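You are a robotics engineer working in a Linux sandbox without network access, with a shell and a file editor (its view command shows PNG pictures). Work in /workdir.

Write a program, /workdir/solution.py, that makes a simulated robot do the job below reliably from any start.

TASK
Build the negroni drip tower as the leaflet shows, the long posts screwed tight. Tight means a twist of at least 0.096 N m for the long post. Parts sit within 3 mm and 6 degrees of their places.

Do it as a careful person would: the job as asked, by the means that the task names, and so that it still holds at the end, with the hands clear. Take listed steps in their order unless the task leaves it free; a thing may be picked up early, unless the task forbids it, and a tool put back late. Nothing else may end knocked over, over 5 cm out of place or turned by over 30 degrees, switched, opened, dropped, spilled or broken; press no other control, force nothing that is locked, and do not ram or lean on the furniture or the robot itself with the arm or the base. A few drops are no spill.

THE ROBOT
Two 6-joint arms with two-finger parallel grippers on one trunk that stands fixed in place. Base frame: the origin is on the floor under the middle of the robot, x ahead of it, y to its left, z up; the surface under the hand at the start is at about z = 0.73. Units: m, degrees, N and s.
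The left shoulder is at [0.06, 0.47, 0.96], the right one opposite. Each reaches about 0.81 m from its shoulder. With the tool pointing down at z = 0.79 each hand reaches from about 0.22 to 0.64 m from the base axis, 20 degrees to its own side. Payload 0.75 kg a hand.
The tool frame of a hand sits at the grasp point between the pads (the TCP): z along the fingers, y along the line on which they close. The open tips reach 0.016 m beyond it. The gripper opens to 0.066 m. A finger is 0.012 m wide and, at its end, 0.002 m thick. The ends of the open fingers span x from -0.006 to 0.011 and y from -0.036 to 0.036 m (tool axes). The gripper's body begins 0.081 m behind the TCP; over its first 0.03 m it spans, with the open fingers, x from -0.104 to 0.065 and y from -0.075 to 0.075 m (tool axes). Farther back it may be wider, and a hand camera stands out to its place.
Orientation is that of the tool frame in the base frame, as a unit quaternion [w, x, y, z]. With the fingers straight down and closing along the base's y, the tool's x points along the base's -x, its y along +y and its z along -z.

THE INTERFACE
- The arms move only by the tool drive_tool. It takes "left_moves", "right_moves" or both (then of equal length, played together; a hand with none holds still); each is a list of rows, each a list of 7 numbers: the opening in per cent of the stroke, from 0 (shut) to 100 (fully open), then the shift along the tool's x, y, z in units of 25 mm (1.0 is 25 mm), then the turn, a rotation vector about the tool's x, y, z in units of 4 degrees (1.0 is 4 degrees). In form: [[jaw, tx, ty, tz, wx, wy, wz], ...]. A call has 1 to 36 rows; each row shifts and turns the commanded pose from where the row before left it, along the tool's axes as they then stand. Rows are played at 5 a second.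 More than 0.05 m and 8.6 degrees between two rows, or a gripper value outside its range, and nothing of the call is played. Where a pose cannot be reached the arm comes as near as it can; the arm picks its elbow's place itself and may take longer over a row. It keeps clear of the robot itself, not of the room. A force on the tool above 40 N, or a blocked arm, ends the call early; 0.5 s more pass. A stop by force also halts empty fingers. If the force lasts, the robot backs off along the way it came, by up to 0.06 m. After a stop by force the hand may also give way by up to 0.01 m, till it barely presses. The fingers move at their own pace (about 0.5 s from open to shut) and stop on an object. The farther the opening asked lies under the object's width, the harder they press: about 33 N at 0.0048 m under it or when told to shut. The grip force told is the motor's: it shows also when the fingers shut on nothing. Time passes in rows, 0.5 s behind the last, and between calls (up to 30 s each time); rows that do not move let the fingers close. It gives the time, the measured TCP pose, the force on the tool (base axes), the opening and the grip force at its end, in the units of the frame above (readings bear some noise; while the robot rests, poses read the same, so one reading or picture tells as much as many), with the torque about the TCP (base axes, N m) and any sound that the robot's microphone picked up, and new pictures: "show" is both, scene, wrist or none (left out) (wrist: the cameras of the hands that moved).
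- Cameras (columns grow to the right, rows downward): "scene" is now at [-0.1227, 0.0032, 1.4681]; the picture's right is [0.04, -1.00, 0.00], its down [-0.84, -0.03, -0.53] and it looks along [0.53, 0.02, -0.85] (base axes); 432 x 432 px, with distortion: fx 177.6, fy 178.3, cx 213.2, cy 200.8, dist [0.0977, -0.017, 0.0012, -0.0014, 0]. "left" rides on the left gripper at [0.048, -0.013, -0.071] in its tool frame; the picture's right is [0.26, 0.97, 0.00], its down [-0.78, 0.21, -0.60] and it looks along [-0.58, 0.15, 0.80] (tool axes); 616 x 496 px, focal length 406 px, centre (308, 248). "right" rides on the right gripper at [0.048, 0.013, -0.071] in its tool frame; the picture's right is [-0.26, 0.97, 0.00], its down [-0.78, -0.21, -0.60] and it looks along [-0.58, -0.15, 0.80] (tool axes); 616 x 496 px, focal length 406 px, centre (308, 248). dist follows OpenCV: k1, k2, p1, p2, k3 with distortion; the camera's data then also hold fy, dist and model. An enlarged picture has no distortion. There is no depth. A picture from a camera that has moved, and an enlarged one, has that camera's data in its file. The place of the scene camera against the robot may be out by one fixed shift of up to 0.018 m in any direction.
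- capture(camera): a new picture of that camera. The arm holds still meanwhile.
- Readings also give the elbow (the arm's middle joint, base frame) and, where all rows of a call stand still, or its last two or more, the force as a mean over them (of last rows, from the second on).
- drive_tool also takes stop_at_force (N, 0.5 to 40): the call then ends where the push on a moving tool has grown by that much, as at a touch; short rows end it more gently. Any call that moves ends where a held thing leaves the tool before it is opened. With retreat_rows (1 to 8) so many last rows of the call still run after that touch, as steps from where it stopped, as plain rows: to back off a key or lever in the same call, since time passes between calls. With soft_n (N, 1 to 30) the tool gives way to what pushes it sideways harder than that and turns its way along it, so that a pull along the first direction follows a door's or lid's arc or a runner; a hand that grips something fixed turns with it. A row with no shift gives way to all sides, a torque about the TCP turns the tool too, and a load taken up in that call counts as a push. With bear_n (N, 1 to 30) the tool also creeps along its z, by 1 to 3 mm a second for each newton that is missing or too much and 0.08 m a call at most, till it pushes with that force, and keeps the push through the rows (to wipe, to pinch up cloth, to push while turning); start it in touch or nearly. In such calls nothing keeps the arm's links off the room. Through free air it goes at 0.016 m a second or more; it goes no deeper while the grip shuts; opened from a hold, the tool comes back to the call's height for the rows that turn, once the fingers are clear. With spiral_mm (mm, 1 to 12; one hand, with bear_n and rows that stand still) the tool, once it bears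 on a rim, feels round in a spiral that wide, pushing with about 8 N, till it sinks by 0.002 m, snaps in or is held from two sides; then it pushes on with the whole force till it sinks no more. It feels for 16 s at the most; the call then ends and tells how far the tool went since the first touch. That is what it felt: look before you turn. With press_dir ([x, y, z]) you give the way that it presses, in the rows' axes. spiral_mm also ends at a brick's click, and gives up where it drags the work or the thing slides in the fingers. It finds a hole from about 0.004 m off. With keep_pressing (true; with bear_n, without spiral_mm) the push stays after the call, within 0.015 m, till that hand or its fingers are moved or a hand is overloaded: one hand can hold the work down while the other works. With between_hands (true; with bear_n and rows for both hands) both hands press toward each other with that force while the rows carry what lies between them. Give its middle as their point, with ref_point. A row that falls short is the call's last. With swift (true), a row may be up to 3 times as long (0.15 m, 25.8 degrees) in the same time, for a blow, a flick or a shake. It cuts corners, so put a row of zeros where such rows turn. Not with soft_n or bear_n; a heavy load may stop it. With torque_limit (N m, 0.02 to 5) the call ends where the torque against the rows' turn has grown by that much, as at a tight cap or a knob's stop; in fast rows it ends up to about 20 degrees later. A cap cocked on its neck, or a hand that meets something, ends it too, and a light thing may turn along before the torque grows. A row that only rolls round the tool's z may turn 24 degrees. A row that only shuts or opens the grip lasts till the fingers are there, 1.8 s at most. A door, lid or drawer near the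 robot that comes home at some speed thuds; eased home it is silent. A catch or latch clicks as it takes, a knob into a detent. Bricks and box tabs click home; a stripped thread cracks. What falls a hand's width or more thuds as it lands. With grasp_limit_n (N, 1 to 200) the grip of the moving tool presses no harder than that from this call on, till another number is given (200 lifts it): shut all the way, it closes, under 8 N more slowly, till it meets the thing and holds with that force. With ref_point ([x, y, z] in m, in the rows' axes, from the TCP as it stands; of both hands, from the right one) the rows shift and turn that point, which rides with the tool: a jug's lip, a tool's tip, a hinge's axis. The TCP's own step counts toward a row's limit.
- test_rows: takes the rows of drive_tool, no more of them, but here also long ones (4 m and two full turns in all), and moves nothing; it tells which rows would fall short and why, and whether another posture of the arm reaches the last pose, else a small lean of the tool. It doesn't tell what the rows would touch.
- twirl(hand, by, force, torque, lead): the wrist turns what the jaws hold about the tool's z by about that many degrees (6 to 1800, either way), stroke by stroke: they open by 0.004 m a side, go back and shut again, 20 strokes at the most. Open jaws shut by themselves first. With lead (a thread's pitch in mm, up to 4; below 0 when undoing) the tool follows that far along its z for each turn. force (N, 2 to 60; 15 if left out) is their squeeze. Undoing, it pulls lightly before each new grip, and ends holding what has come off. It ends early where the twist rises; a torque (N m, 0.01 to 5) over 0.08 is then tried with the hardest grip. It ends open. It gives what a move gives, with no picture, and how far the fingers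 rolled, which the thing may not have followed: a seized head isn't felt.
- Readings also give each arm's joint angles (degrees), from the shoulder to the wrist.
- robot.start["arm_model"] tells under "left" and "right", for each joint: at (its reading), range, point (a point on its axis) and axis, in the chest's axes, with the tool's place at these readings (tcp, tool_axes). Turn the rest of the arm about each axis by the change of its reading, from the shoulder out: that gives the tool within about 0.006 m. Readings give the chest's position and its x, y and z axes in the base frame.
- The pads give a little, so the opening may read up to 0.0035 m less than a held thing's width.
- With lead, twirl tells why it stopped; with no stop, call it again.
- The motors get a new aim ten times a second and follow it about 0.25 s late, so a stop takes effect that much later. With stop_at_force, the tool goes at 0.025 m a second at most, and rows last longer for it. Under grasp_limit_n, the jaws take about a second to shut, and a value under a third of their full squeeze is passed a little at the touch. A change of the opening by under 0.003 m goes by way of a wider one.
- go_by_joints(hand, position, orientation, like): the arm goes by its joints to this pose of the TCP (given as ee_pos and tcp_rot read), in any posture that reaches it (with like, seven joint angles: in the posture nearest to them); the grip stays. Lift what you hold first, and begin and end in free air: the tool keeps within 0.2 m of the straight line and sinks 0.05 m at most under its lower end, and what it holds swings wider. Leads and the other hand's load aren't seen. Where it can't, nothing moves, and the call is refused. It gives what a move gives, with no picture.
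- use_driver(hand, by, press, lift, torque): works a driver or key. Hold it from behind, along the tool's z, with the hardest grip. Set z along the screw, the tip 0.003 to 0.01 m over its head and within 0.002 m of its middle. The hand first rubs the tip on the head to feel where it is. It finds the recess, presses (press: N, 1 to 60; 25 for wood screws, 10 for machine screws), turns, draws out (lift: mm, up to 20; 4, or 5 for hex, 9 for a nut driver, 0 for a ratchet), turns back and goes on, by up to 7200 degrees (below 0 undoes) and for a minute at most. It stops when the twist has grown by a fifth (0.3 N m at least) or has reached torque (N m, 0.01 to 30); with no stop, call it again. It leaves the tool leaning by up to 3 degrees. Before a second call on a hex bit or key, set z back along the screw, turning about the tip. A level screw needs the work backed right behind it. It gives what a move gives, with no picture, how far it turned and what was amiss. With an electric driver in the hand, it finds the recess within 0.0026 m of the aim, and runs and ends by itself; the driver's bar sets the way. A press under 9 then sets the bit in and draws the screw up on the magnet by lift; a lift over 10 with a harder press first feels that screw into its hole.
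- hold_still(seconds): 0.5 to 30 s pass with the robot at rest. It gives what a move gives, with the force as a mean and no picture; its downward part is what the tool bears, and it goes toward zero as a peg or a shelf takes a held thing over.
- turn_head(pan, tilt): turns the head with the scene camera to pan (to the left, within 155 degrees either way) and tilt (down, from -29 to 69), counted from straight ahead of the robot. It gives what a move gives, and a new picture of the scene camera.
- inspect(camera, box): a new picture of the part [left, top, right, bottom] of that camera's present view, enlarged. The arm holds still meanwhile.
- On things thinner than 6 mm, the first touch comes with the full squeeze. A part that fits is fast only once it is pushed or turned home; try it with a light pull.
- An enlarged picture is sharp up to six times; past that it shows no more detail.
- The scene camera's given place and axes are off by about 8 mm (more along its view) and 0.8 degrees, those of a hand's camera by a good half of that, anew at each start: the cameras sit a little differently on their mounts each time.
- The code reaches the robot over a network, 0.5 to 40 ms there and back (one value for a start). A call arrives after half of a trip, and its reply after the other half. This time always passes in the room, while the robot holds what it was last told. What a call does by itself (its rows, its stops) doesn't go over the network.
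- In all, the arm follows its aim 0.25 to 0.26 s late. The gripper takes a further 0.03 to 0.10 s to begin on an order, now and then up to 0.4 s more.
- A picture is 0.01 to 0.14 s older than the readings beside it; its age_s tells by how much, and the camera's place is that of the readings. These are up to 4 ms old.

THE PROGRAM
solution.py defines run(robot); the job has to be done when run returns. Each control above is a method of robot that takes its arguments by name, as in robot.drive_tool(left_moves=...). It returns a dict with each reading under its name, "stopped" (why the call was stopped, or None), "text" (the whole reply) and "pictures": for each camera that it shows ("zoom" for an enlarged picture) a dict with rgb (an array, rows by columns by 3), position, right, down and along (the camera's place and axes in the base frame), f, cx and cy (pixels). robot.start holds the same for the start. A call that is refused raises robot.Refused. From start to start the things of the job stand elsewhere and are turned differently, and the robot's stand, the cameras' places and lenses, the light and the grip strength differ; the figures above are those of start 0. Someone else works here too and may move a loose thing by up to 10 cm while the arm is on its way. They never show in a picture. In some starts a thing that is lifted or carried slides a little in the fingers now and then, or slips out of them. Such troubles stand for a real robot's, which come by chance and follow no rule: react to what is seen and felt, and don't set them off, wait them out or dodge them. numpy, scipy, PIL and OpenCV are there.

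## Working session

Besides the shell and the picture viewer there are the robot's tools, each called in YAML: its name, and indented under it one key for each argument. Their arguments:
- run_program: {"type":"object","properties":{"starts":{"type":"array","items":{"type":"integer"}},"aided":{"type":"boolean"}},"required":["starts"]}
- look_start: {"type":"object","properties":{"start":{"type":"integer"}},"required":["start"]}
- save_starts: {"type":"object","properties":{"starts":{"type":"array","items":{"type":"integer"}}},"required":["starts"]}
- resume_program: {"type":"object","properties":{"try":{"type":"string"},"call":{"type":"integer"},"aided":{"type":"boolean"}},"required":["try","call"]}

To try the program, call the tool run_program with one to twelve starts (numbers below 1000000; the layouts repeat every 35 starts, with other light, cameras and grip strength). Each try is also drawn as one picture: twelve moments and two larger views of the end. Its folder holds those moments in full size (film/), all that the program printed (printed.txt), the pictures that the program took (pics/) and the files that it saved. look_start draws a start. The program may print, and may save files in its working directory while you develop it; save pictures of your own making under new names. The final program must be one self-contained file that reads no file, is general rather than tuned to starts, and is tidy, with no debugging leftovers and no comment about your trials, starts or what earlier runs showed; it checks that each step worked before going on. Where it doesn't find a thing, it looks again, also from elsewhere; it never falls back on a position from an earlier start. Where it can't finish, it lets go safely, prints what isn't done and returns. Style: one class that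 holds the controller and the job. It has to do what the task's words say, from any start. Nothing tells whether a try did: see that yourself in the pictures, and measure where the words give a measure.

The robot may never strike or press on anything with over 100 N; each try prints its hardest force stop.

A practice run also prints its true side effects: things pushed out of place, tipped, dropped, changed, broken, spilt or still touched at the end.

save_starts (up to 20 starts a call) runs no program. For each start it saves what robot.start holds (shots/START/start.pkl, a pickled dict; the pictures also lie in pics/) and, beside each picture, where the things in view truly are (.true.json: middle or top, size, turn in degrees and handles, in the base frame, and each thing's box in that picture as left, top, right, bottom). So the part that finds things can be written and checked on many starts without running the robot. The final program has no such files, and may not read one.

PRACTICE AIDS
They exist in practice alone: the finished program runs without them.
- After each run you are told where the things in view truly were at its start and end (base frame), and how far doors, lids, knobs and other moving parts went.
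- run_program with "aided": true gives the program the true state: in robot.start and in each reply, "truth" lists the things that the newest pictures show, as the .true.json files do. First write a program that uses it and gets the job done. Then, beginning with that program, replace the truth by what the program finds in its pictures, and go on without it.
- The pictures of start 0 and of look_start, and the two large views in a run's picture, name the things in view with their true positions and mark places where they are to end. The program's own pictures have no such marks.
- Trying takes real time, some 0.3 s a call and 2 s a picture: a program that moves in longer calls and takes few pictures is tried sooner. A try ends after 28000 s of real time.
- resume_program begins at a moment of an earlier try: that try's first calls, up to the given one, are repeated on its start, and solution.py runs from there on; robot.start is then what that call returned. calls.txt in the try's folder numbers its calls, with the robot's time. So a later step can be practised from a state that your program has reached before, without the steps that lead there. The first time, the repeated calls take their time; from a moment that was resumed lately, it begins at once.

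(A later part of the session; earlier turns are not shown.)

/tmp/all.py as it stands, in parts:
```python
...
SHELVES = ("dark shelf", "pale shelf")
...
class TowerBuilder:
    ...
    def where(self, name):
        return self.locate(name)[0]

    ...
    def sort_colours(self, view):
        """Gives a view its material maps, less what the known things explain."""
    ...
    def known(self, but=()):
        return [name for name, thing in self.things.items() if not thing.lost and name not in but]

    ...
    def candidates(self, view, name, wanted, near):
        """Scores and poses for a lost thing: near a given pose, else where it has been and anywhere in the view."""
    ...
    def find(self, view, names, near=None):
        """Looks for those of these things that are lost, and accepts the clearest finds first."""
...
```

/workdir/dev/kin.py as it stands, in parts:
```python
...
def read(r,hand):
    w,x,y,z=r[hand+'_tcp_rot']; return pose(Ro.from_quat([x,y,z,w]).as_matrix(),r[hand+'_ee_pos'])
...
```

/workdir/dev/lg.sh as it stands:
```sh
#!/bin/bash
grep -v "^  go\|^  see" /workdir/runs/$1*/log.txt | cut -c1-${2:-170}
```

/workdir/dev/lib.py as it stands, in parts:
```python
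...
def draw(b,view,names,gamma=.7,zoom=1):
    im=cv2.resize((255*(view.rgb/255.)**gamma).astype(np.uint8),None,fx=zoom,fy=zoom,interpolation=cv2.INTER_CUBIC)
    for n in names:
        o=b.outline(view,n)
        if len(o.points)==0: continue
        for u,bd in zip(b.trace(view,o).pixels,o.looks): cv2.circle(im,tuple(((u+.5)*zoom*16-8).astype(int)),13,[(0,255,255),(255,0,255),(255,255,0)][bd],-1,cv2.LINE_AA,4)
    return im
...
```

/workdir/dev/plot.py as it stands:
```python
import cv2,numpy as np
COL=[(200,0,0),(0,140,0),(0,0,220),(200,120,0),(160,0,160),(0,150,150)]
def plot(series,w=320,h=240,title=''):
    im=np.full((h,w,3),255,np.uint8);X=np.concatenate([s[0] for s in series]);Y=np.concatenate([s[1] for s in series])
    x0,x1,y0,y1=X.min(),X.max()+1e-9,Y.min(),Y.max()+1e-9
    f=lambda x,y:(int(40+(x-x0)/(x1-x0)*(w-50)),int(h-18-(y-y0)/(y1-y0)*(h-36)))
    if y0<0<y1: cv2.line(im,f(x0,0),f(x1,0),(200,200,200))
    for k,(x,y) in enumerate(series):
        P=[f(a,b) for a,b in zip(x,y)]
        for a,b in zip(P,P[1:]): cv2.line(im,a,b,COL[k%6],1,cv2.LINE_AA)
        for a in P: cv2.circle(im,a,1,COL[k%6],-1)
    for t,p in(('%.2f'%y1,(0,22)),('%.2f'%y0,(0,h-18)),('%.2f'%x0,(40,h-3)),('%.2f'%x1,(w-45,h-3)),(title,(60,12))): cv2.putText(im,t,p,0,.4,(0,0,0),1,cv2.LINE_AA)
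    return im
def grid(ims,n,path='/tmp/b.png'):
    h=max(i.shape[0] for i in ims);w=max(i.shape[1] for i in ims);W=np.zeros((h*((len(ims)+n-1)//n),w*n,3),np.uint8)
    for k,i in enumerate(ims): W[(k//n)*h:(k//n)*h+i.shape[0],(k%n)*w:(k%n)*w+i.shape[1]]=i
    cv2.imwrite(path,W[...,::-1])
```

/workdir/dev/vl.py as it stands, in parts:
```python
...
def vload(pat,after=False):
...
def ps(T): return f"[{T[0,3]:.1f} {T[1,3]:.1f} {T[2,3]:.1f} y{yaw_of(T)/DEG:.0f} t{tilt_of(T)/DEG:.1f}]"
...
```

View /workdir/runs/024_start3/film.png

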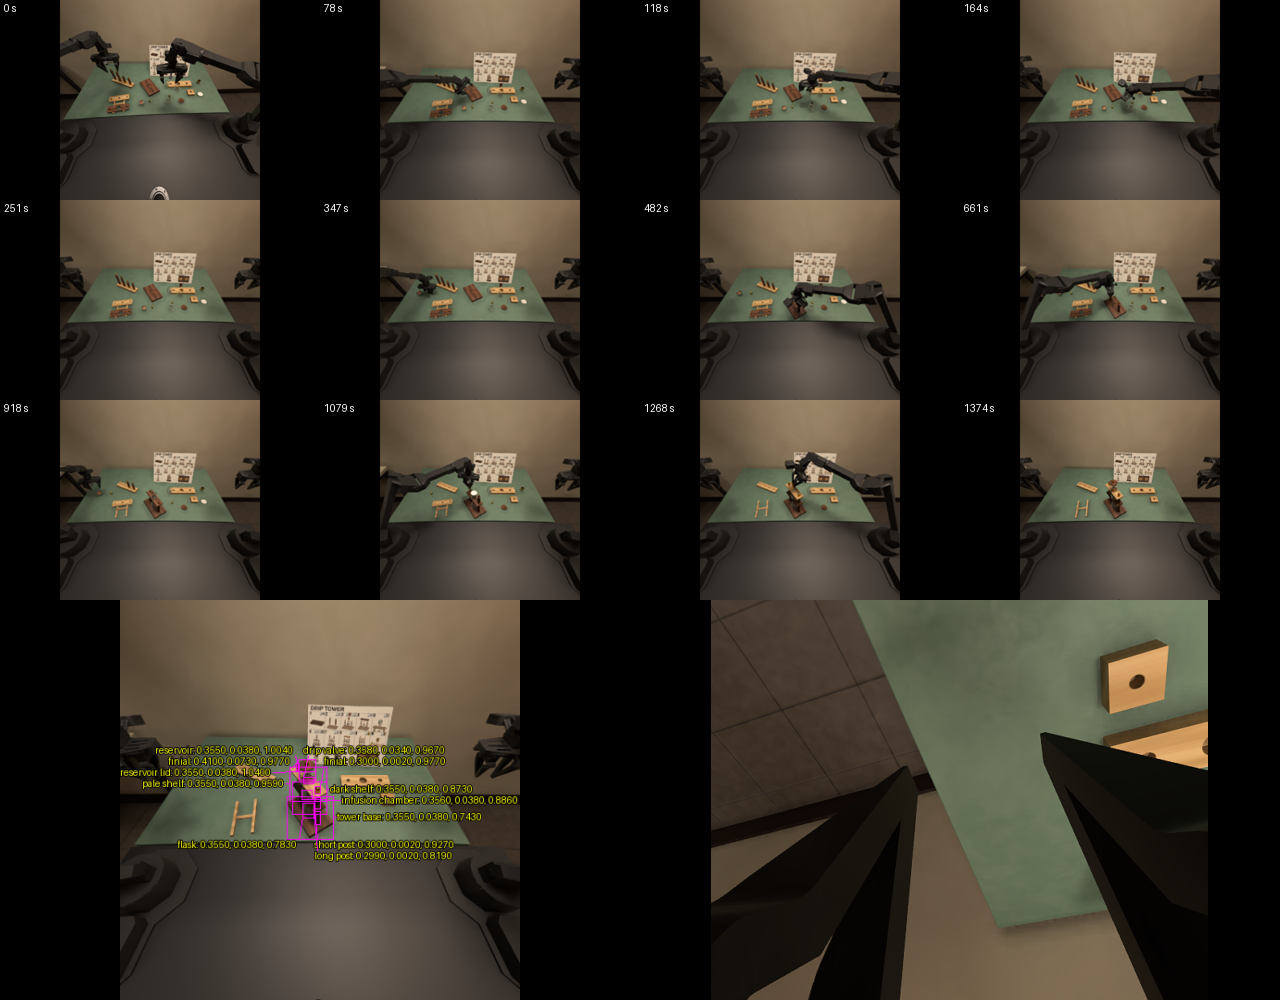

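```bash
cd /workdir && dev/lg.sh 024_start0 200 | grep -v "^  ex" | head -120
```

```text
work[] call 0 t=0.0 cpu=0
  find_all 16 missing []
  find_all 83 missing ['spreader', 'lid']
scan[] call 83 t=279.0 cpu=68
  find_all 87 missing ['spreader']
  find_all 91 missing ['spreader']
  find_all 93 missing ['spreader']
  find_all 95 missing []
  label 1 base [469  90 743] err[ -4 -11   0] t0/0 dyaw-0.7
left off [ 1.72 -0.01  0.26 -2.71 -0.49  0.43] stand [0.01 0.08] [ 1.36 -6.13  1.79] mount [ 0.21  0.02 -0.  ] [1.65 2.24 5.68]
right off [-1.64 -0.13 -0.3   2.45  2.73 -2.05] stand [0.03 0.21] [-5.02 -7.17  1.16] mount [-0.17  0.17  0.1 ] [-1.06  3.39  3.14]
scene [0.24 0.37 0.15] [-7.95  5.35  3.38]
  site [469.1 89.7 729.9 y94 t0.1] [302.0 52.0 729.9 y94 t0.1]
relocate['funnel'] call 109 t=375.1 cpu=80
  held left tilt 0 gap 29.2
  lower 127 funnel -1.1
relocate['finial 2'] call 130 t=432.1 cpu=83
  held left tilt 0 gap 16.8
  lower 142 finial 2 -1.2
drag[] call 145 t=465.2 cpu=88
  dragged base [307  54 743] err[-6 -8  0] t0/0 dyaw-0.4 site [302.0 52.0 729.9 y94 t0.1]
install['long post 1'] call 160 t=501.6 cpu=95
  held left tilt 0 gap 19.6
  slid 178 long post 1 [0.2 0.0 103.8 y45 t178.9]
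  lower 178 long post 1 5.4
  lower 189 long post 1 0.3
  seat 192 long post 1 [316 -12 825] err[-6 -9  1] t0/0
screw_in['long post 1'] call 192 t=554.9 cpu=97
  twist 0.160 [306.0 52.0 729.9 y96 t0.1]
install['long post 2'] call 277 t=669.7 cpu=99
  held left tilt 0 gap 19.4
  lower 301 long post 2 0.5
  seat 304 long post 2 [300 118 825] err[-4 -8  1] t0/0
screw_in['long post 2'] call 304 t=722.9 cpu=101
  twist 0.161 [305.1 53.7 729.9 y96 t0.1]
install['flask'] call 378 t=812.0 cpu=102
  held right tilt 35 gap 52.4
  slid 393 flask [0.7 -0.3 44.1 y135 t145.0]
  lower 401 flask 0.6
  seat 404 flask [305  53 783] err[ -6 -10   0] t0/0
install['funnel'] call 404 t=868.5 cpu=106
  held left tilt 0 gap 29.2
  slid 417 funnel [1.4 -2.7 37.2 y120 t179.8]
  lower 427 funnel -0.1
  seat 430 funnel [306  54 816] err[-5 -8  0] t0/0
install['dark shelf'] call 430 t=920.4 cpu=108
  held left tilt 0 gap 52.9
  lower 447 dark shelf 0.1
  seat 450 dark shelf [306  54 873] err[-5 -8  0] t0/0 dyaw-1.4
install['chamber'] call 450 t=960.0 cpu=110
  held right tilt 10 gap 46.9
  lower 473 chamber 1.0
  seat 476 chamber [306  54 885] err[-5 -9 -1] t0/0
install['basket'] call 476 t=1011.7 cpu=113
  held right tilt 20 gap 45.4
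  lower 496 basket -1.3
  seat 499 basket [306  54 905] err[-4 -9  0] t0/0
install['spreader'] call 499 t=1054.7 cpu=116
relocate['reservoir'] call 499 t=1054.7 cpu=116
  held left tilt 30 gap 51.4
  slid 515 reservoir [2.7 -1.7 55.0 y150 t151.3]
  lower 519 reservoir -0.1
  held left tilt 30 gap 45.5
  lower 539 spreader -0.2
  seat 542 spreader [307  54 925] err[-4 -8  0] t0/0
install['short post 1'] call 542 t=1143.2 cpu=121
  held left tilt 20 gap 19.6
  lower 561 short post 1 0.7
  seat 564 short post 1 [313 -12 927] err[-5 -9  0] t0/0
install['short post 2'] call 564 t=1180.7 cpu=122
  held left tilt 30 gap 19.6
  slid 584 short post 2 [-0.1 0.0 42.2 y30 t145.4]
  lower 584 short post 2 13.5
  slid 595 short post 2 [0.7 0.5 42.0 y30 t141.5]
  lower 595 short post 2 13.8
  slid 604 short post 2 [1.3 0.7 41.7 y30 t137.0]
  lower 604 short post 2 15.0
  slid 613 short post 2 [1.8 1.0 41.5 y30 t133.3]
  lower 613 short post 2 14.7
  slid 624 short post 2 [2.2 1.2 41.3 y30 t131.0]
  lower 624 short post 2 15.7
  slid 632 short post 2 [3.5 2.3 40.8 y30 t124.2]
  lower 632 short post 2 17.1
  slid 643 short post 2 [4.2 2.6 40.1 y30 t119.0]
  lower 643 short post 2 17.7
  slid 653 short post 2 [4.8 2.9 39.3 y30 t113.6]
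  lower 653 short post 2 17.4
  slid 662 short post 2 [5.2 3.1 38.7 y30 t109.2]
  lower 662 short post 2 17.6
!! call 663 install['short post 2'] Failure the short post 2 does not go into its place ['install', 'place']
withdraw[] call 663 t=1299.6 cpu=128
put_down['short post 2'] call 665 t=1301.3 cpu=128
  lower 672 short post 2 -1.0
work[] call 685 t=1357.9 cpu=135
  find_all 696 missing []
  find_all 696 missing []
scan[] call 696 t=None cpu=137
install['short post 2'] call 696 t=None cpu=140
relocate['short post 2'] call 696 t=None cpu=140
!! call 696 install['short post 2'] Failure there is no way to bring the short post 2 to its place ['install']
withdraw[] call 696 t=None cpu=161
work[] call 697 t=1385.2 cpu=161
  find_all 708 missing []
  find_all 708 missing []
scan[] call 708 t=None cpu=163
install['short post 2'] call 708 t=None cpu=165
relocate['short post 2'] call 708 t=None cpu=165
!! call 708 install['short post 2'] Failure there is no way to bring the short post 2 to its place ['install']
withdraw[] call 708 t=None cpu=185
work[] call 709 t=1411.3 cpu=185
  find_all 720 missing []
  find_all 720 missing []
scan[] call 720 t=None cpu=186
install['short post 2'] call 720 t=None cpu=189
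relocate['short post 2'] call 720 t=None cpu=190
!! call 720 install['short post 2'] Failure there is no way to bring the short post 2 to its place ['install']
withdraw[] call 720 t=None cpu=213
left off [ 1.71  0.02  0.26 -2.67 -0.51  0.79] stand [ 0.07 -0.03] [ 1.68 -5.92  1.39] mount [ 0.21 -0.2   0.24] [1.92 2.25 5.72]
right off [-1.62 -0.15 -0.28  2.46  2.73 -2.1 ] stand [0.04 0.19] [-4.22 -6.88  0.86] mount [-0.17  0.13  0.13] [-0.92  3.29  3.14]
scene [0.26 0.36 0.14] [-8.1   5.31  3.94]
```

```bash
cd /workdir && dev/lg.sh 024_start4 200 | head -110
```

```text
work[] call 0 t=0.0 cpu=0
  find_all 15 missing []
  ex 52 lid [ 366 -617  743] err[10  0  0] t0/0
  ex 54 spreader [ 564 -591  738] err[12 -2  0] t180/0 LOST
  ex 62 valve [ 334 -428  751] err[3 0 0] t0/0 dyaw72.6
  ex 64 flask [ 413 -392  763] err[9 2 0] t0/0
  ex 66 finial 2 [ 395 -283  743] err[9 2 0] t0/0
  ex 68 basket [ 290 -244  748] err[7 0 0] t0/0
  ex 70 reservoir [ 534 -183  760] err[9 3 0] t0/0
  ex 72 finial 1 [582 -84 743] err[10  3  0] t0/0
  ex 74 chamber [288 -39 758] err[7 2 0] t0/0
  ex 76 funnel [521  -5 746] err[8 2 0] t0/0
  ex 87 short post 1 [498 159 779] err[ 11  11 -22] t0/0
  ex 89 long post 2 [492 209 805] err[  8   1 -10] t0/0 LOST
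  ex 93 long post 1 [498 208 805] err[ 14   0 -10] t0/0
  ex 97 short post 2 [490 268 779] err[  3 120 -22] t0/0
  find_all 97 missing ['spreader']
  ex 100 long post 2 [521  92 751] err[  37 -116  -64] t103/0 LOST
scan[] call 100 t=340.4 cpu=93
  find_all 102 missing ['spreader']
  ex 108 long post 2 [499  85 805] err[  15 -123  -10] t0/0
  find_all 110 missing ['spreader']
  find_all 112 missing ['spreader']
  find_all 114 missing ['spreader']
  find_all 116 missing ['spreader']
  find_all 118 missing ['spreader']
  find_all 120 missing ['spreader']
  find_all 124 missing ['spreader']
  find_all 128 missing ['spreader']
  find_all 131 missing ['spreader']
  find_all 133 missing []
  ex 135 spreader [ 294 -239  738] err[-258  350    0] t180/0 LOST
  find_all 137 missing ['spreader']
  find_all 139 missing []
  ex 141 spreader [ 562 -589  738] err[10  0  1] t0/0
  label 1 base [429 -99 743] err[9 1 0] t0/0 dyaw0.1
left off [-0.1   0.   -0.22 -0.09 -2.38 -0.29] stand [0.02 0.15] [-2.27  0.37  0.6 ] mount [-0.06  0.19  0.16] [-1.61 -4.36 -2.02]
right off [ 1.07 -0.26 -0.2  -2.61 -3.08  5.72] stand [-0.11  0.36] [-2.36 -0.11  0.6 ] mount [-0.24 -0.04  0.1 ] [-3.51  2.38 -9.11]
scene [1.43 0.43 0.16] [-3.4   3.51  5.34]
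  site [428.5 -99.5 729.9 y90 t0.1] [302.0 -102.0 729.9 y90 t0.1]
relocate['chamber'] call 146 t=496.9 cpu=123
  held left tilt 10 gap 46.9
  lower 163 chamber 0.3
drag[] call 166 t=555.5 cpu=127
  dragged base [ 306 -104  743] err[8 0 0] t0/0 dyaw-0.3 site [302.0 -102.0 729.9 y90 t0.1]
install['long post 1'] call 185 t=600.0 cpu=133
  held left tilt 40 gap 19.5
  lower 207 long post 1 -2.9
  seat 210 long post 1 [ 304 -170  825] err[-180 -378   10] t0/0 (old)
screw_in['long post 1'] call 210 t=655.7 cpu=134
  twist 0.166 [308.5 -105.6 729.9 y88 t0.1]
install['long post 2'] call 287 t=760.8 cpu=135
  held left tilt 10 gap 19.6
  lower 307 long post 2 -0.8
  seat 310 long post 2 [311 -39 825] err[  9 132   6] t0/0
screw_in['long post 2'] call 310 t=804.6 cpu=138
!! call 320 screw_in['long post 2'] Failure the long post 2 is not where it was ['screw_in', 'miss']
withdraw[] call 320 t=835.3 cpu=139
work[] call 325 t=848.9 cpu=139
  find_all 336 missing []
  ex 344 short post 1 [504 151 779] err[ 17   3 -22] t0/0
  ex 348 long post 2 [489 268 805] err[  8   1 -10] t0/0
  ex 350 short post 2 [550 294 747] err[ 63 146 -54] t105/0 LOST
  find_all 350 missing []
  ex 358 short post 2 [491 275 780] err[  4 127 -21] t2/0
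scan[] call 358 t=935.7 cpu=161
install['long post 2'] call 358 t=935.7 cpu=166
  held left tilt 10 gap 19.5
  slid 368 long post 2 [0.6 -2.3 103.9 y105 t170.7]
  slid 370 long post 2 [-0.0 0.2 97.2 y105 t156.8]
  slid 373 long post 2 [0.9 -2.4 87.7 y105 t158.7]
  slid 380 long post 2 [0.9 -2.4 81.9 y105 t159.0]
  lower 380 long post 2 2.2
!! call 385 check_seat['long post 2'] Failure the long post 2 is not where it was ['check_seat', 'miss']
withdraw[] call 385 t=993.4 cpu=170
work[] call 390 t=1005.1 cpu=170
  find_all 401 missing []
  ex 409 short post 2 [ 674 -413  740] err[ 355 -313  -27] t90/90
  ex 412 funnel [557 -26 742] err[ 8  3 -2] t61/61
  ex 414 long post 2 [284 -14 751] err[-18 157 -68] t103/0 LOST
  find_all 414 missing []
  ex 421 long post 2 [527 -11 739] err[ 9  1 -2] t89/90
scan[] call 421 t=1091.6 cpu=193
relocate['funnel'] call 421 t=1091.6 cpu=194
install['long post 2'] call 421 t=1091.6 cpu=204
relocate['long post 2'] call 421 t=1091.6 cpu=204
relocate['funnel'] call 421 t=1091.6 cpu=227
relocate['finial 1'] call 421 t=1091.6 cpu=232
  held right tilt 30 gap 16.3
  lower 436 finial 1 -0.8
relocate['long post 2'] call 439 t=1168.8 cpu=238
relocate['funnel'] call 439 t=1168.8 cpu=260
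!! call 439 install['long post 2'] Failure there is no way to bring the long post 2 to its place ['install']
withdraw[] call 439 t=1168.8 cpu=267
work[] call 444 t=1211.3 cpu=267
  find_all 455 missing []
  find_all 455 missing []
scan[] call 455 t=None cpu=269
relocate['funnel'] call 455 t=None cpu=270
install['long post 2'] call 455 t=None cpu=279
relocate['long post 2'] call 455 t=None cpu=280
relocate['funnel'] call 455 t=None cpu=301
!! call 455 install['long post 2'] Failure there is no way to bring the long post 2 to its place ['install']
withdraw[] call 455 t=None cpu=306
left off [-0.13  0.04 -0.24 -0.08 -2.38 -0.18] stand [0.01 0.1 ] [-2.38 -0.06  0.44] mount [-0.06  0.14  0.23] [-1.59 -4.46 -1.89]
right off [ 1.1  -0.31 -0.21 -2.6  -3.07  5.66] stand [-0.16  0.34] [-1.83 -0.54 -0.06] mount [-0.26 -0.04  0.13] [-3.57  2.21 -9.27]
scene [1.47 0.37 0.13] [-2.15  3.86  5.92]
END calls 456 pics 158 cpu 306 wall 1011 undone ['long post 2', 'flask', 'funnel', 'dark shelf', 'chamber', 'basket', 'spreader', 'short post 1', 'short post 2', 'pale shelf', 'finial 1', 'finial 2', 
OFF ['short post[-187  185 -126] t0 y0', 'finial[  45  146 -234] t0 y0', 'short post[  61   17 -160] t90 y0', 'finial[ 114   84 -234] t0 y0', 'dark shelf[-276   -9 -124] t0 y-9', 'pale shelf[-260   90
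```

```bash
cd /workdir && cat dev/ov.py; sed -n '1,/find_all 15/p' runs/024_start4/log.txt | cut -c1-150; ls runs/024_start4/vw | head -5; cat > /tmp/t.py <<'E'
exec(open('/workdir/dev/vl.py').read())
b,v=vload('024_start4/vw/0015_pano.pkl',True)
for n in b.known(): print(n,ps(b.where(n)))
cv2.imwrite('/tmp/b.png',draw(b,v,b.known())[...,::-1])
E
OMP_NUM_THREADS=1 python3 /tmp/t.py
```

```text
# ov.py RUN_START call[b] ... : overlays after (or b: before) the fit -> /tmp/b.png
exec(open('/workdir/dev/vl.py').read())
from plot import grid
ims=[]
for k in sys.argv[2:]:
    b,v=vload(f"{sys.argv[1]}/vw/{int(k.rstrip('br')):04d}*.pkl",k[-1] not in 'br')
    im=draw(b,v,[n for n in b.known() if b.in_view(v,n) and k[-1]!='r']);cv2.putText(im,k,(5,18),0,.6,(255,255,0),2);ims.append(im)
grid(ims,3 if len(ims)!=4 else 2)
work[] call 0 t=0.0 cpu=0
  go 2 l 31 q [ -5 -21 114   0  87   0] err [-0.75 -0.12  0.72] 0.45 F [ 6.1 -0.1  1.6] gap 66.0
  go 4 r 28 q [ -5 -21 114   0  87   0] err [0.35 0.02 0.62] 0.42 F [ 6.2 -1.1  3.8] gap 66.0
  see 15 scene leaflet:1.00/35.6
  see 15 scene longblock:0.98/3.1
  see 15 scene base:0.83/2.3
  see 15 scene paleshelf:0.75/1.5
  see 15 scene darkshelf:0.87/2.1
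  see 15 scene rack:0.44/4.6
  see 15 scene longpost1:0.37/0.0
  see 15 scene longpost2:0.18/0.0
  see 15 scene shortpost1:0.17/0.0
  see 15 scene shortpost2:0.13/0.0
  see 15 scene longpost1:0.31/0.0
  see 15 scene longpost2:0.20/0.0
  see 15 scene shortpost1:0.17/0.0
  see 15 scene shortpost2:0.36/0.0
  see 15 scene smallblock:0.97/0.5
  see 15 scene longpost1:0.92/0.5
  see 15 scene longpost2:0.83/3.4
  see 15 scene shortpost1:0.90/0.9
  see 15 scene shortpost2:0.64/0.9
  see 15 scene finial1:0.69/1.1
  see 15 scene finial2:0.83/0.3
  see 15 scene spreader:0.95/0.7
  see 15 scene lid:0.75/0.4
  see 15 scene valve:0.69/0.6
  see 15 scene funnel:0.84/1.5
  see 15 scene basket:0.78/1.2
  see 15 scene reservoir:0.56/0.9
  see 15 scene chamber:0.45/0.7
  see 15 scene flask:0.40/1.0
  see 15 scene shelfrest:0.63/0.8
  find_all 15 missing []
0015_pano.pkl
0018.pkl
0020.pkl
0022.pkl
0025.pkl
base [421.9 -99.9 730.0 y90 t0.1]
leaflet [651.1 -280.4 729.9 y-94 t0.1]
rack [391.9 127.7 730.0 y81 t0.0]
shelf rest [341.8 165.5 730.0 y82 t0.2]
long block [493.4 -390.8 730.1 y-90 t0.4]
small block [383.4 -482.3 730.0 y90 t0.2]
long post 1 [495.5 213.8 730.0 y-0 t0.1]
long post 2 [493.2 213.5 732.6 y-0 t0.3]
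flask [407.8 -395.6 730.0 y-0 t0.0]
funnel [515.6 -5.3 730.0 y-0 t0.0]
dark shelf [292.8 172.2 744.0 y81 t0.2]
chamber [281.5 -40.4 730.0 y0 t0.1]
basket [284.8 -246.0 730.0 y0 t0.1]
spreader [557.0 -591.1 730.0 y0 t0.1]
short post 1 [508.2 154.7 730.0 y-0 t0.1]
short post 2 [500.7 279.0 730.0 y0 t0.0]
pale shelf [392.2 156.4 744.0 y81 t0.1]
finial 1 [575.7 -86.2 730.0 y-0 t0.0]
finial 2 [389.3 -286.6 730.0 y0 t0.0]
valve [328.2 -429.7 730.0 y-20 t0.0]
reservoir [527.9 -185.5 730.0 y-0 t0.0]
lid [359.6 -619.9 730.0 y0 t0.1]
```

View /tmp/b.png

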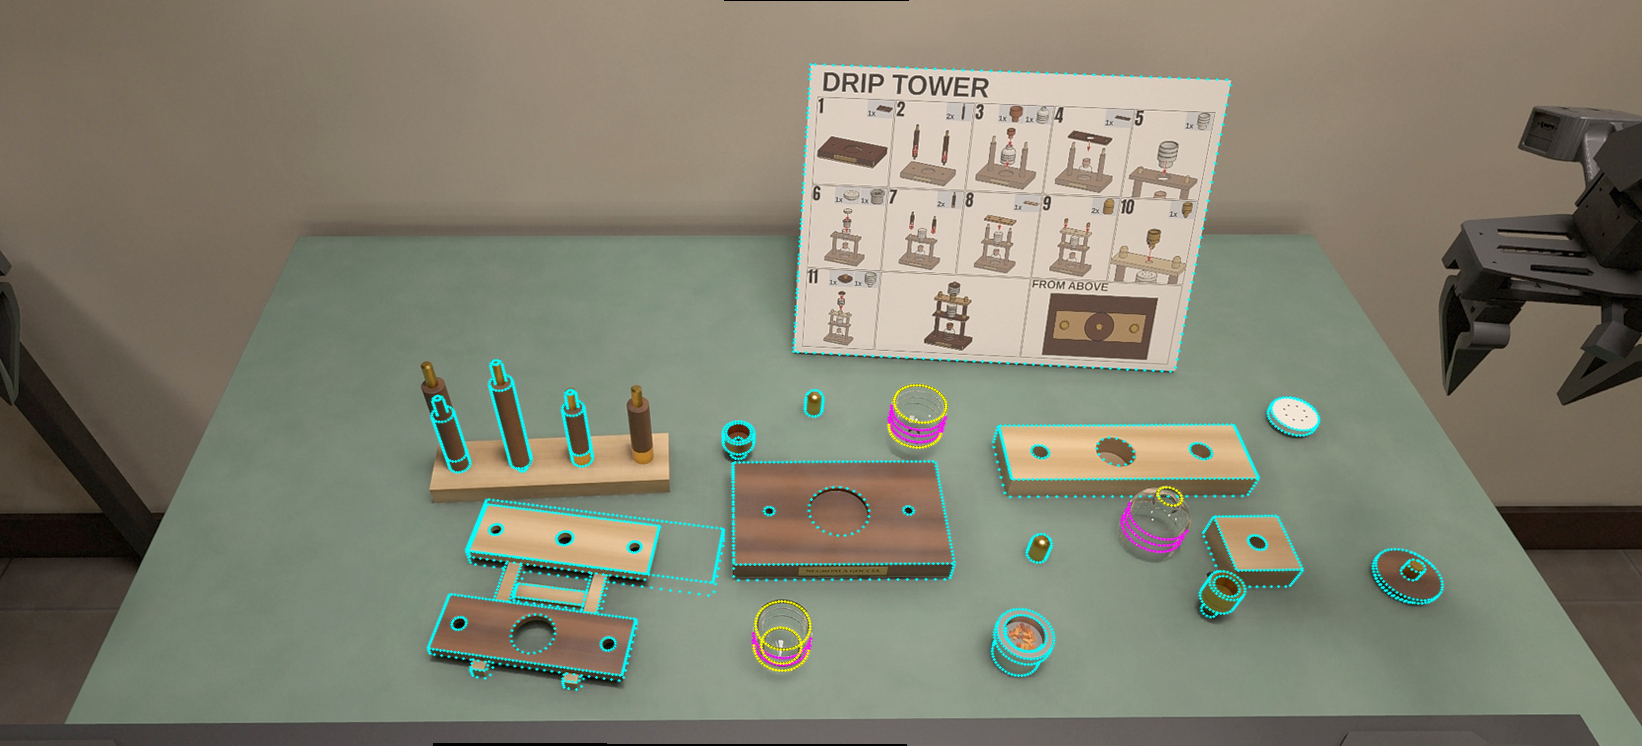

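```bash
cd /workdir && cat > /tmp/t.py <<'E'
exec(open('/workdir/dev/vl.py').read())
b,v=vload('024_start4/vw/0015_pano.pkl')
b.sort_colours(v);b.find(v,['leaflet'])
for n in ["base", *SHELVES, "rack", "long block"]:
    print(n,[(round(float(s),2),ps(f)) for s,_,f in sorted(b.candidates(v,n,1,None),key=lambda e:-e[0])])
E
OMP_NUM_THREADS=1 python3 /tmp/t.py; for k in 0 1 2 3 4 5; do echo == $k; grep -B1 "^  ex" runs/024_start$k/log.txt | grep -v "^--" | awk '/^  see/{s=$0} /^  ex/{print s " || " $0; s=""}' | sed 's/  see //; s/  ex [0-9]* //' | cut -c1-110; done | awk '{printf "%s\n",$0}' | sed 's/ \[.*err/ err/' | cut -c1-80 | paste - - | head -70
```

```text
base [(1.03, '[421.0 -99.7 730.0 y90 t0.0]')]
dark shelf [(1.0, '[292.1 174.2 744.0 y81 t0.0]'), (0.44, '[456.5 -81.1 744.0 y90 t0.0]'), (0.39, '[433.2 -23.6 744.0 y0 t0.0]')]
pale shelf [(1.0, '[391.1 159.1 744.0 y81 t0.0]'), (0.51, '[487.0 149.7 744.0 y93 t0.0]'), (0.39, '[483.8 213.2 744.0 y93 t0.0]')]
rack [(0.46, '[398.3 186.1 730.0 y81 t0.0]'), (0.46, '[489.2 -399.7 730.0 y90 t0.0]'), (0.41, '[483.9 217.0 730.0 y93 t0.0]')]
long block [(1.08, '[490.0 -389.2 730.0 y-90 t0.0]'), (0.41, '[493.0 -332.3 730.0 y90 t0.0]')]
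== 0	54 right longblock:0.89/0.0 smallblock:0.81/0.1 || lid err[-10 -14   1] t147/0 L
60 right valve:0.78/0.6 || valve err[-16 -10   0] t0/0 dyaw89.3	62 right flask:0.18/1.0 || flask err[ -8 -10   0] t0/0
64 right chamber:0.41/0.3 || chamber err[ -8 -11   0] t0/0	66 right basket:0.58/0.5 || basket err[-7 -9  0] t0/0
68 right finial1:0.81/0.2 || finial 1 err[ -5 -13   0] t0/0	73 left base:1.00/0.0 longblock:0.71/0.1 || spreader err[ -4 -13   0] t180/0 LOS
79 left funnel:0.84/0.5 || funnel err[-5 -9  0] t0/0	81 left reservoir:0.49/0.4 || reservoir err[ -4 -13   0] t0/0
83 left finial2:0.58/0.9 || finial 2 err[-4 -9  0] t0/0	89 right lid:0.81/0.7 || lid err[-11 -13   0] t0/0
102 left spreader:0.90/1.3 || spreader err[ -5 -13   0] t2/0	683 left shortpost2:0.92/2.6 || short post 2 err[-1 -8 -4] t91/90
== 1	52 right funnel:0.82/0.8 || funnel err[-16 -12   0] t0/0
54 right lid:0.78/2.6 || lid err[-16 -11   0] t0/0	56 right spreader:0.89/1.1 || spreader err[-15 -11   1] t0/0
60 right reservoir:0.72/0.6 || reservoir err[-14 -12   1] t90/90	62 right flask:0.25/0.9 || flask err[-15 -11   0] t0/0
70 right valve:0.79/0.3 || valve err[-17 -16   0] t0/0 dyaw-33.0	72 right finial1:0.40/0.5 || finial 1 err[-14 -10   0] t0/0
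74 right basket:0.80/0.5 || basket err[-13 -11   0] t0/0	76 right finial2:0.59/0.8 || finial 2 err[-13  -9   0] t0/0
78 right chamber:0.43/0.3 || chamber err[-14 -11   0] t0/0	== 2
53 right valve:0.75/0.6 || valve err[12 12  0] t0/0 dyaw87.8	55 right spreader:0.88/1.8 || spreader err[12  7 -1] t2/0
57 right reservoir:0.62/1.8 || reservoir err[13  7 -1] t1/0	59 right lid:0.73/1.0 || lid err[11  7  0] t0/0
61 right chamber:0.51/0.6 || chamber err[11  7  1] t0/0	63 right funnel:0.82/1.2 || funnel err[10  7  0] t0/0
65 right finial2:0.49/0.5 || finial 2 err[10  7  0] t0/0	67 right flask:0.59/0.5 || flask err[10  9  0] t0/0
69 right basket:0.57/0.4 || basket err[9 8 0] t0/0	74 left finial1:0.55/0.5 || finial 1 err[ 9 10  0] t0/0
349 right flask:0.63/1.1 || flask err[10  8  0] t0/0	399 right flask:0.76/0.8 || flask err[12  8 -4] t1/0
== 3	52 right valve:0.80/0.8 || valve err[ -8 -10   1] t0/0 dyaw-89.9
54 right spreader:0.94/0.9 || spreader err[-9 -7  1] t0/0	56 right funnel:0.90/0.5 || funnel err[-9 -4  0] t0/0
58 right lid:0.82/1.0 || lid err[-11  -6   0] t0/0	60 right chamber:0.44/0.9 || chamber err[-10  -5   0] t0/0
62 right finial2:0.69/0.1 || finial 2 err[-11  -4   0] t0/0	64 right reservoir:0.49/1.0 || reservoir err[-11  -3  -1] t3/4
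66 right flask:0.34/1.1 || flask err[-12  -6   0] t0/0	68 right finial1:0.65/0.8 || finial 1 err[-13  -4   0] t0/0
72 left basket:0.80/1.2 || basket err[-13  -5   0] t0/0	== 4
52 right lid:0.80/1.5 || lid err[10  0  0] t0/0	54 right longblock:0.92/0.1 || spreader err[12 -2  0] t180/0 LOST
62 right valve:0.76/0.4 || valve err[3 0 0] t0/0 dyaw72.6	64 right flask:0.27/1.0 || flask err[9 2 0] t0/0
66 right finial2:0.49/1.1 || finial 2 err[9 2 0] t0/0	68 right basket:0.65/0.4 || basket err[7 0 0] t0/0
70 right reservoir:0.59/0.8 || reservoir err[9 3 0] t0/0	72 right finial1:0.55/0.6 || finial 1 err[10  3  0] t0/0
74 right chamber:0.42/0.8 || chamber err[7 2 0] t0/0	76 right funnel:0.80/0.3 || funnel err[8 2 0] t0/0
87 left shortpost1:0.48/0.5 || short post 1 err[ 11  11 -22] t0/0	89 left rack:0.06/0.0 shelfrest:0.51/0.0 darkshelf:0.92/0.0 paleshelf:0.80/0.0 |
93 left longpost1:0.55/1.5 || long post 1 err[ 14   0 -10] t0/0	97 left shortpost2:0.59/4.3 || short post 2 err[  3 120 -22] t0/0
100 left base:0.79/0.0 rack:0.22/0.0 || long post 2 err[  37 -116  -64] t103/0 L	108 left longpost2:0.48/0.8 || long post 2 err[  15 -123  -10] t0/0
135 right base:0.92/0.0 longblock:0.88/0.0 smallblock:0.61/0.0 || spreader err[-	141 right spreader:0.95/0.4 || spreader err[10  0  1] t0/0
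344 left shortpost1:0.36/1.3 || short post 1 err[ 17   3 -22] t0/0	348 left longpost2:0.73/1.5 || long post 2 err[  8   1 -10] t0/0
 || short post 2 err[ 63 146 -54] t105/0 LOST	358 left shortpost2:0.99/3.8 || short post 2 err[  4 127 -21] t2/0
409 right longblock:0.64/0.0 || short post 2 err[ 355 -313  -27] t90/90	412 right funnel:0.89/3.3 || funnel err[ 8  3 -2] t61/61
414 right base:0.84/0.1 shelfrest:0.62/0.0 darkshelf:0.87/0.0 || long post 2 err	421 left longpost2:0.93/0.5 || long post 2 err[ 9  1 -2] t89/90
== 5	55 right lid:0.83/1.6 || lid err[ 1 -2  0] t0/0
57 right spreader:0.96/0.8 || spreader err[ 1 -2  0] t0/0	59 right chamber:0.33/0.3 || chamber err[-1 -2  1] t0/0
63 right valve:0.77/0.3 || valve err[-4  0  0] t0/0 dyaw88.5	65 right reservoir:0.54/0.3 || reservoir err[ 0 -1  0] t0/0
67 right basket:0.61/0.2 || basket err[ 0 -1  1] t0/0	69 right funnel:0.83/0.5 || funnel err[ 0 -1  0] t0/0
71 right flask:0.17/0.4 || flask err[ 0 -1  0] t0/0	73 right finial2:0.79/1.1 || finial 2 err[-1  0  0] t0/0
75 right finial1:0.79/1.0 || finial 1 err[-1  0  0] t0/0	
```

```bash
cd /workdir && cat > /tmp/t.py <<'E'
exec(open('/workdir/dev/vl.py').read())
from plot import grid
ims=[]
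for k in (4,0,2):
    b,v=vload(f'024_start{k}/vw/001*_pano.pkl')
    b.sort_colours(v)
    m=np.dstack([v.materials['pale wood'],v.materials['china'],v.materials['dark wood']])
    ims.append(np.hstack([v.rgb[330:720,350:1350:],(255*m[330:720,350:1350]).astype(np.uint8)]))
cv2.imwrite('/tmp/b.png',cv2.resize(np.vstack(ims),None,fx=.8,fy=.8,interpolation=cv2.INTER_AREA)[...,::-1])
E
OMP_NUM_THREADS=1 python3 /tmp/t.py
```

```text
(no output)
```

View /tmp/b.png

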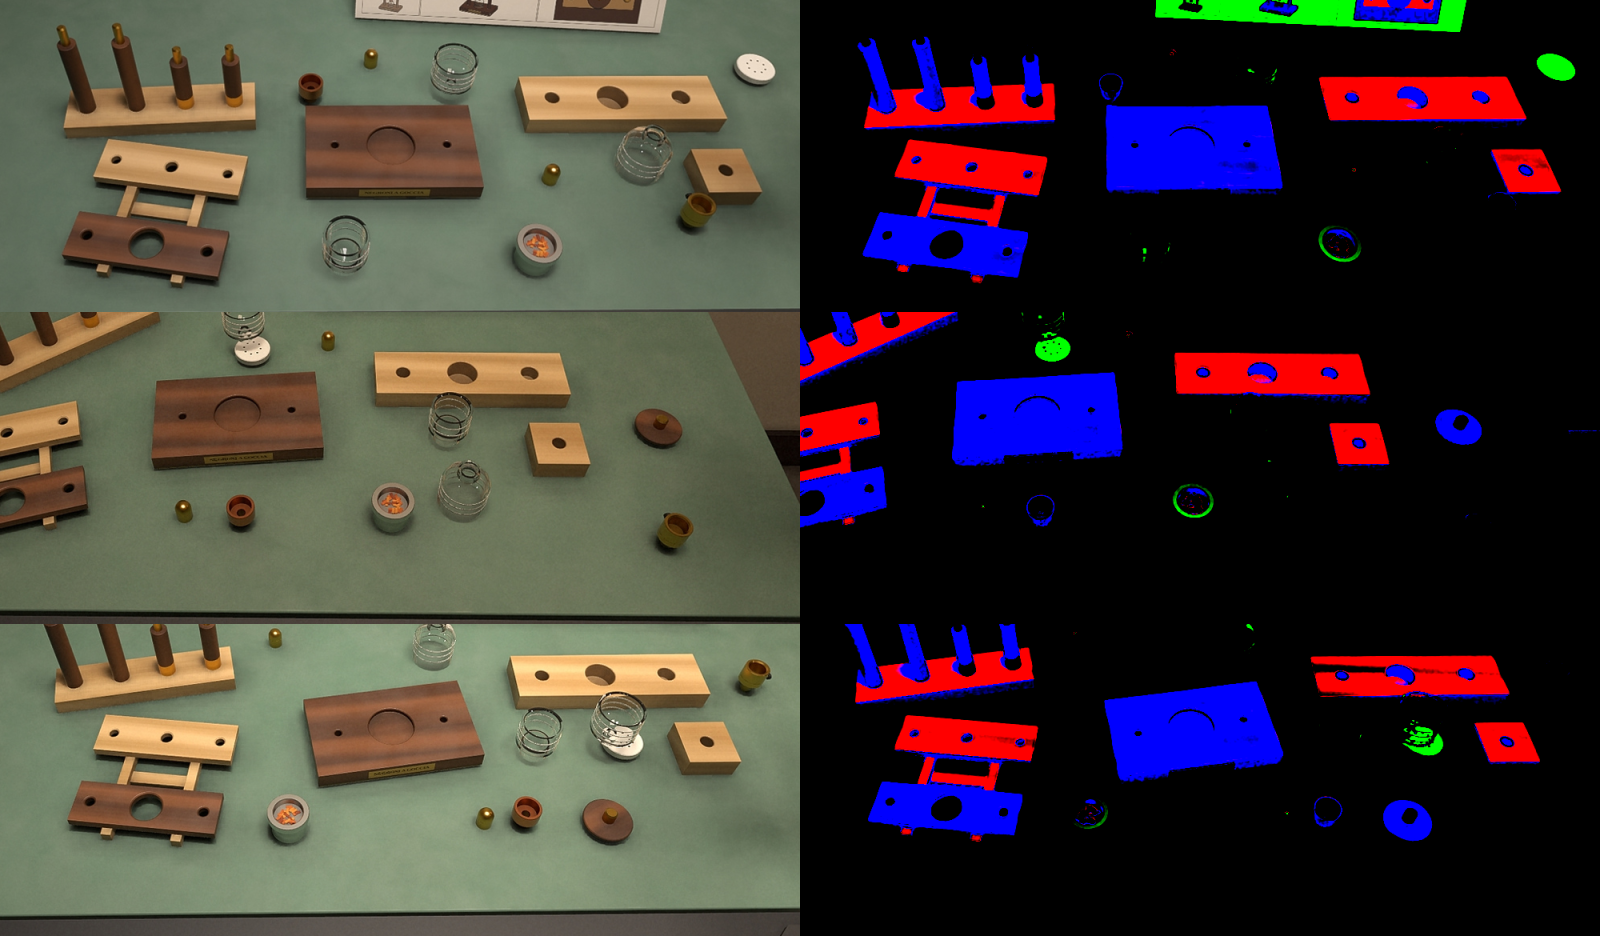

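```bash
cd /workdir && cat > /tmp/t.py <<'E'
exec(open('/workdir/dev/vl.py').read())
from plot import grid
ims=[]
for r,c,n in ((4,54,'spreader'),(0,54,'lid'),(0,73,'spreader')):
    b,v=vload(f'024_start{r}/vw/{c:04d}.pkl');v2=v
    before=b.where(n);b.things[n].lost=True;b.sort_colours(v)
    m=np.dstack([v.materials['pale wood'],v.materials['china'],v.materials['dark wood']])
    b.things[n].lost=False
    ims+=[draw(b,v,[n],1),(255*m).astype(np.uint8)]
    b.things[n].lost=True
    print([(round(float(s),2),ps(f)) for s,_,f in b.candidates(v,n,1,before)])
grid(ims[::2]+ims[1::2],3)
E
OMP_NUM_THREADS=1 python3 /tmp/t.py
```

```text
[]
[]
[]
```

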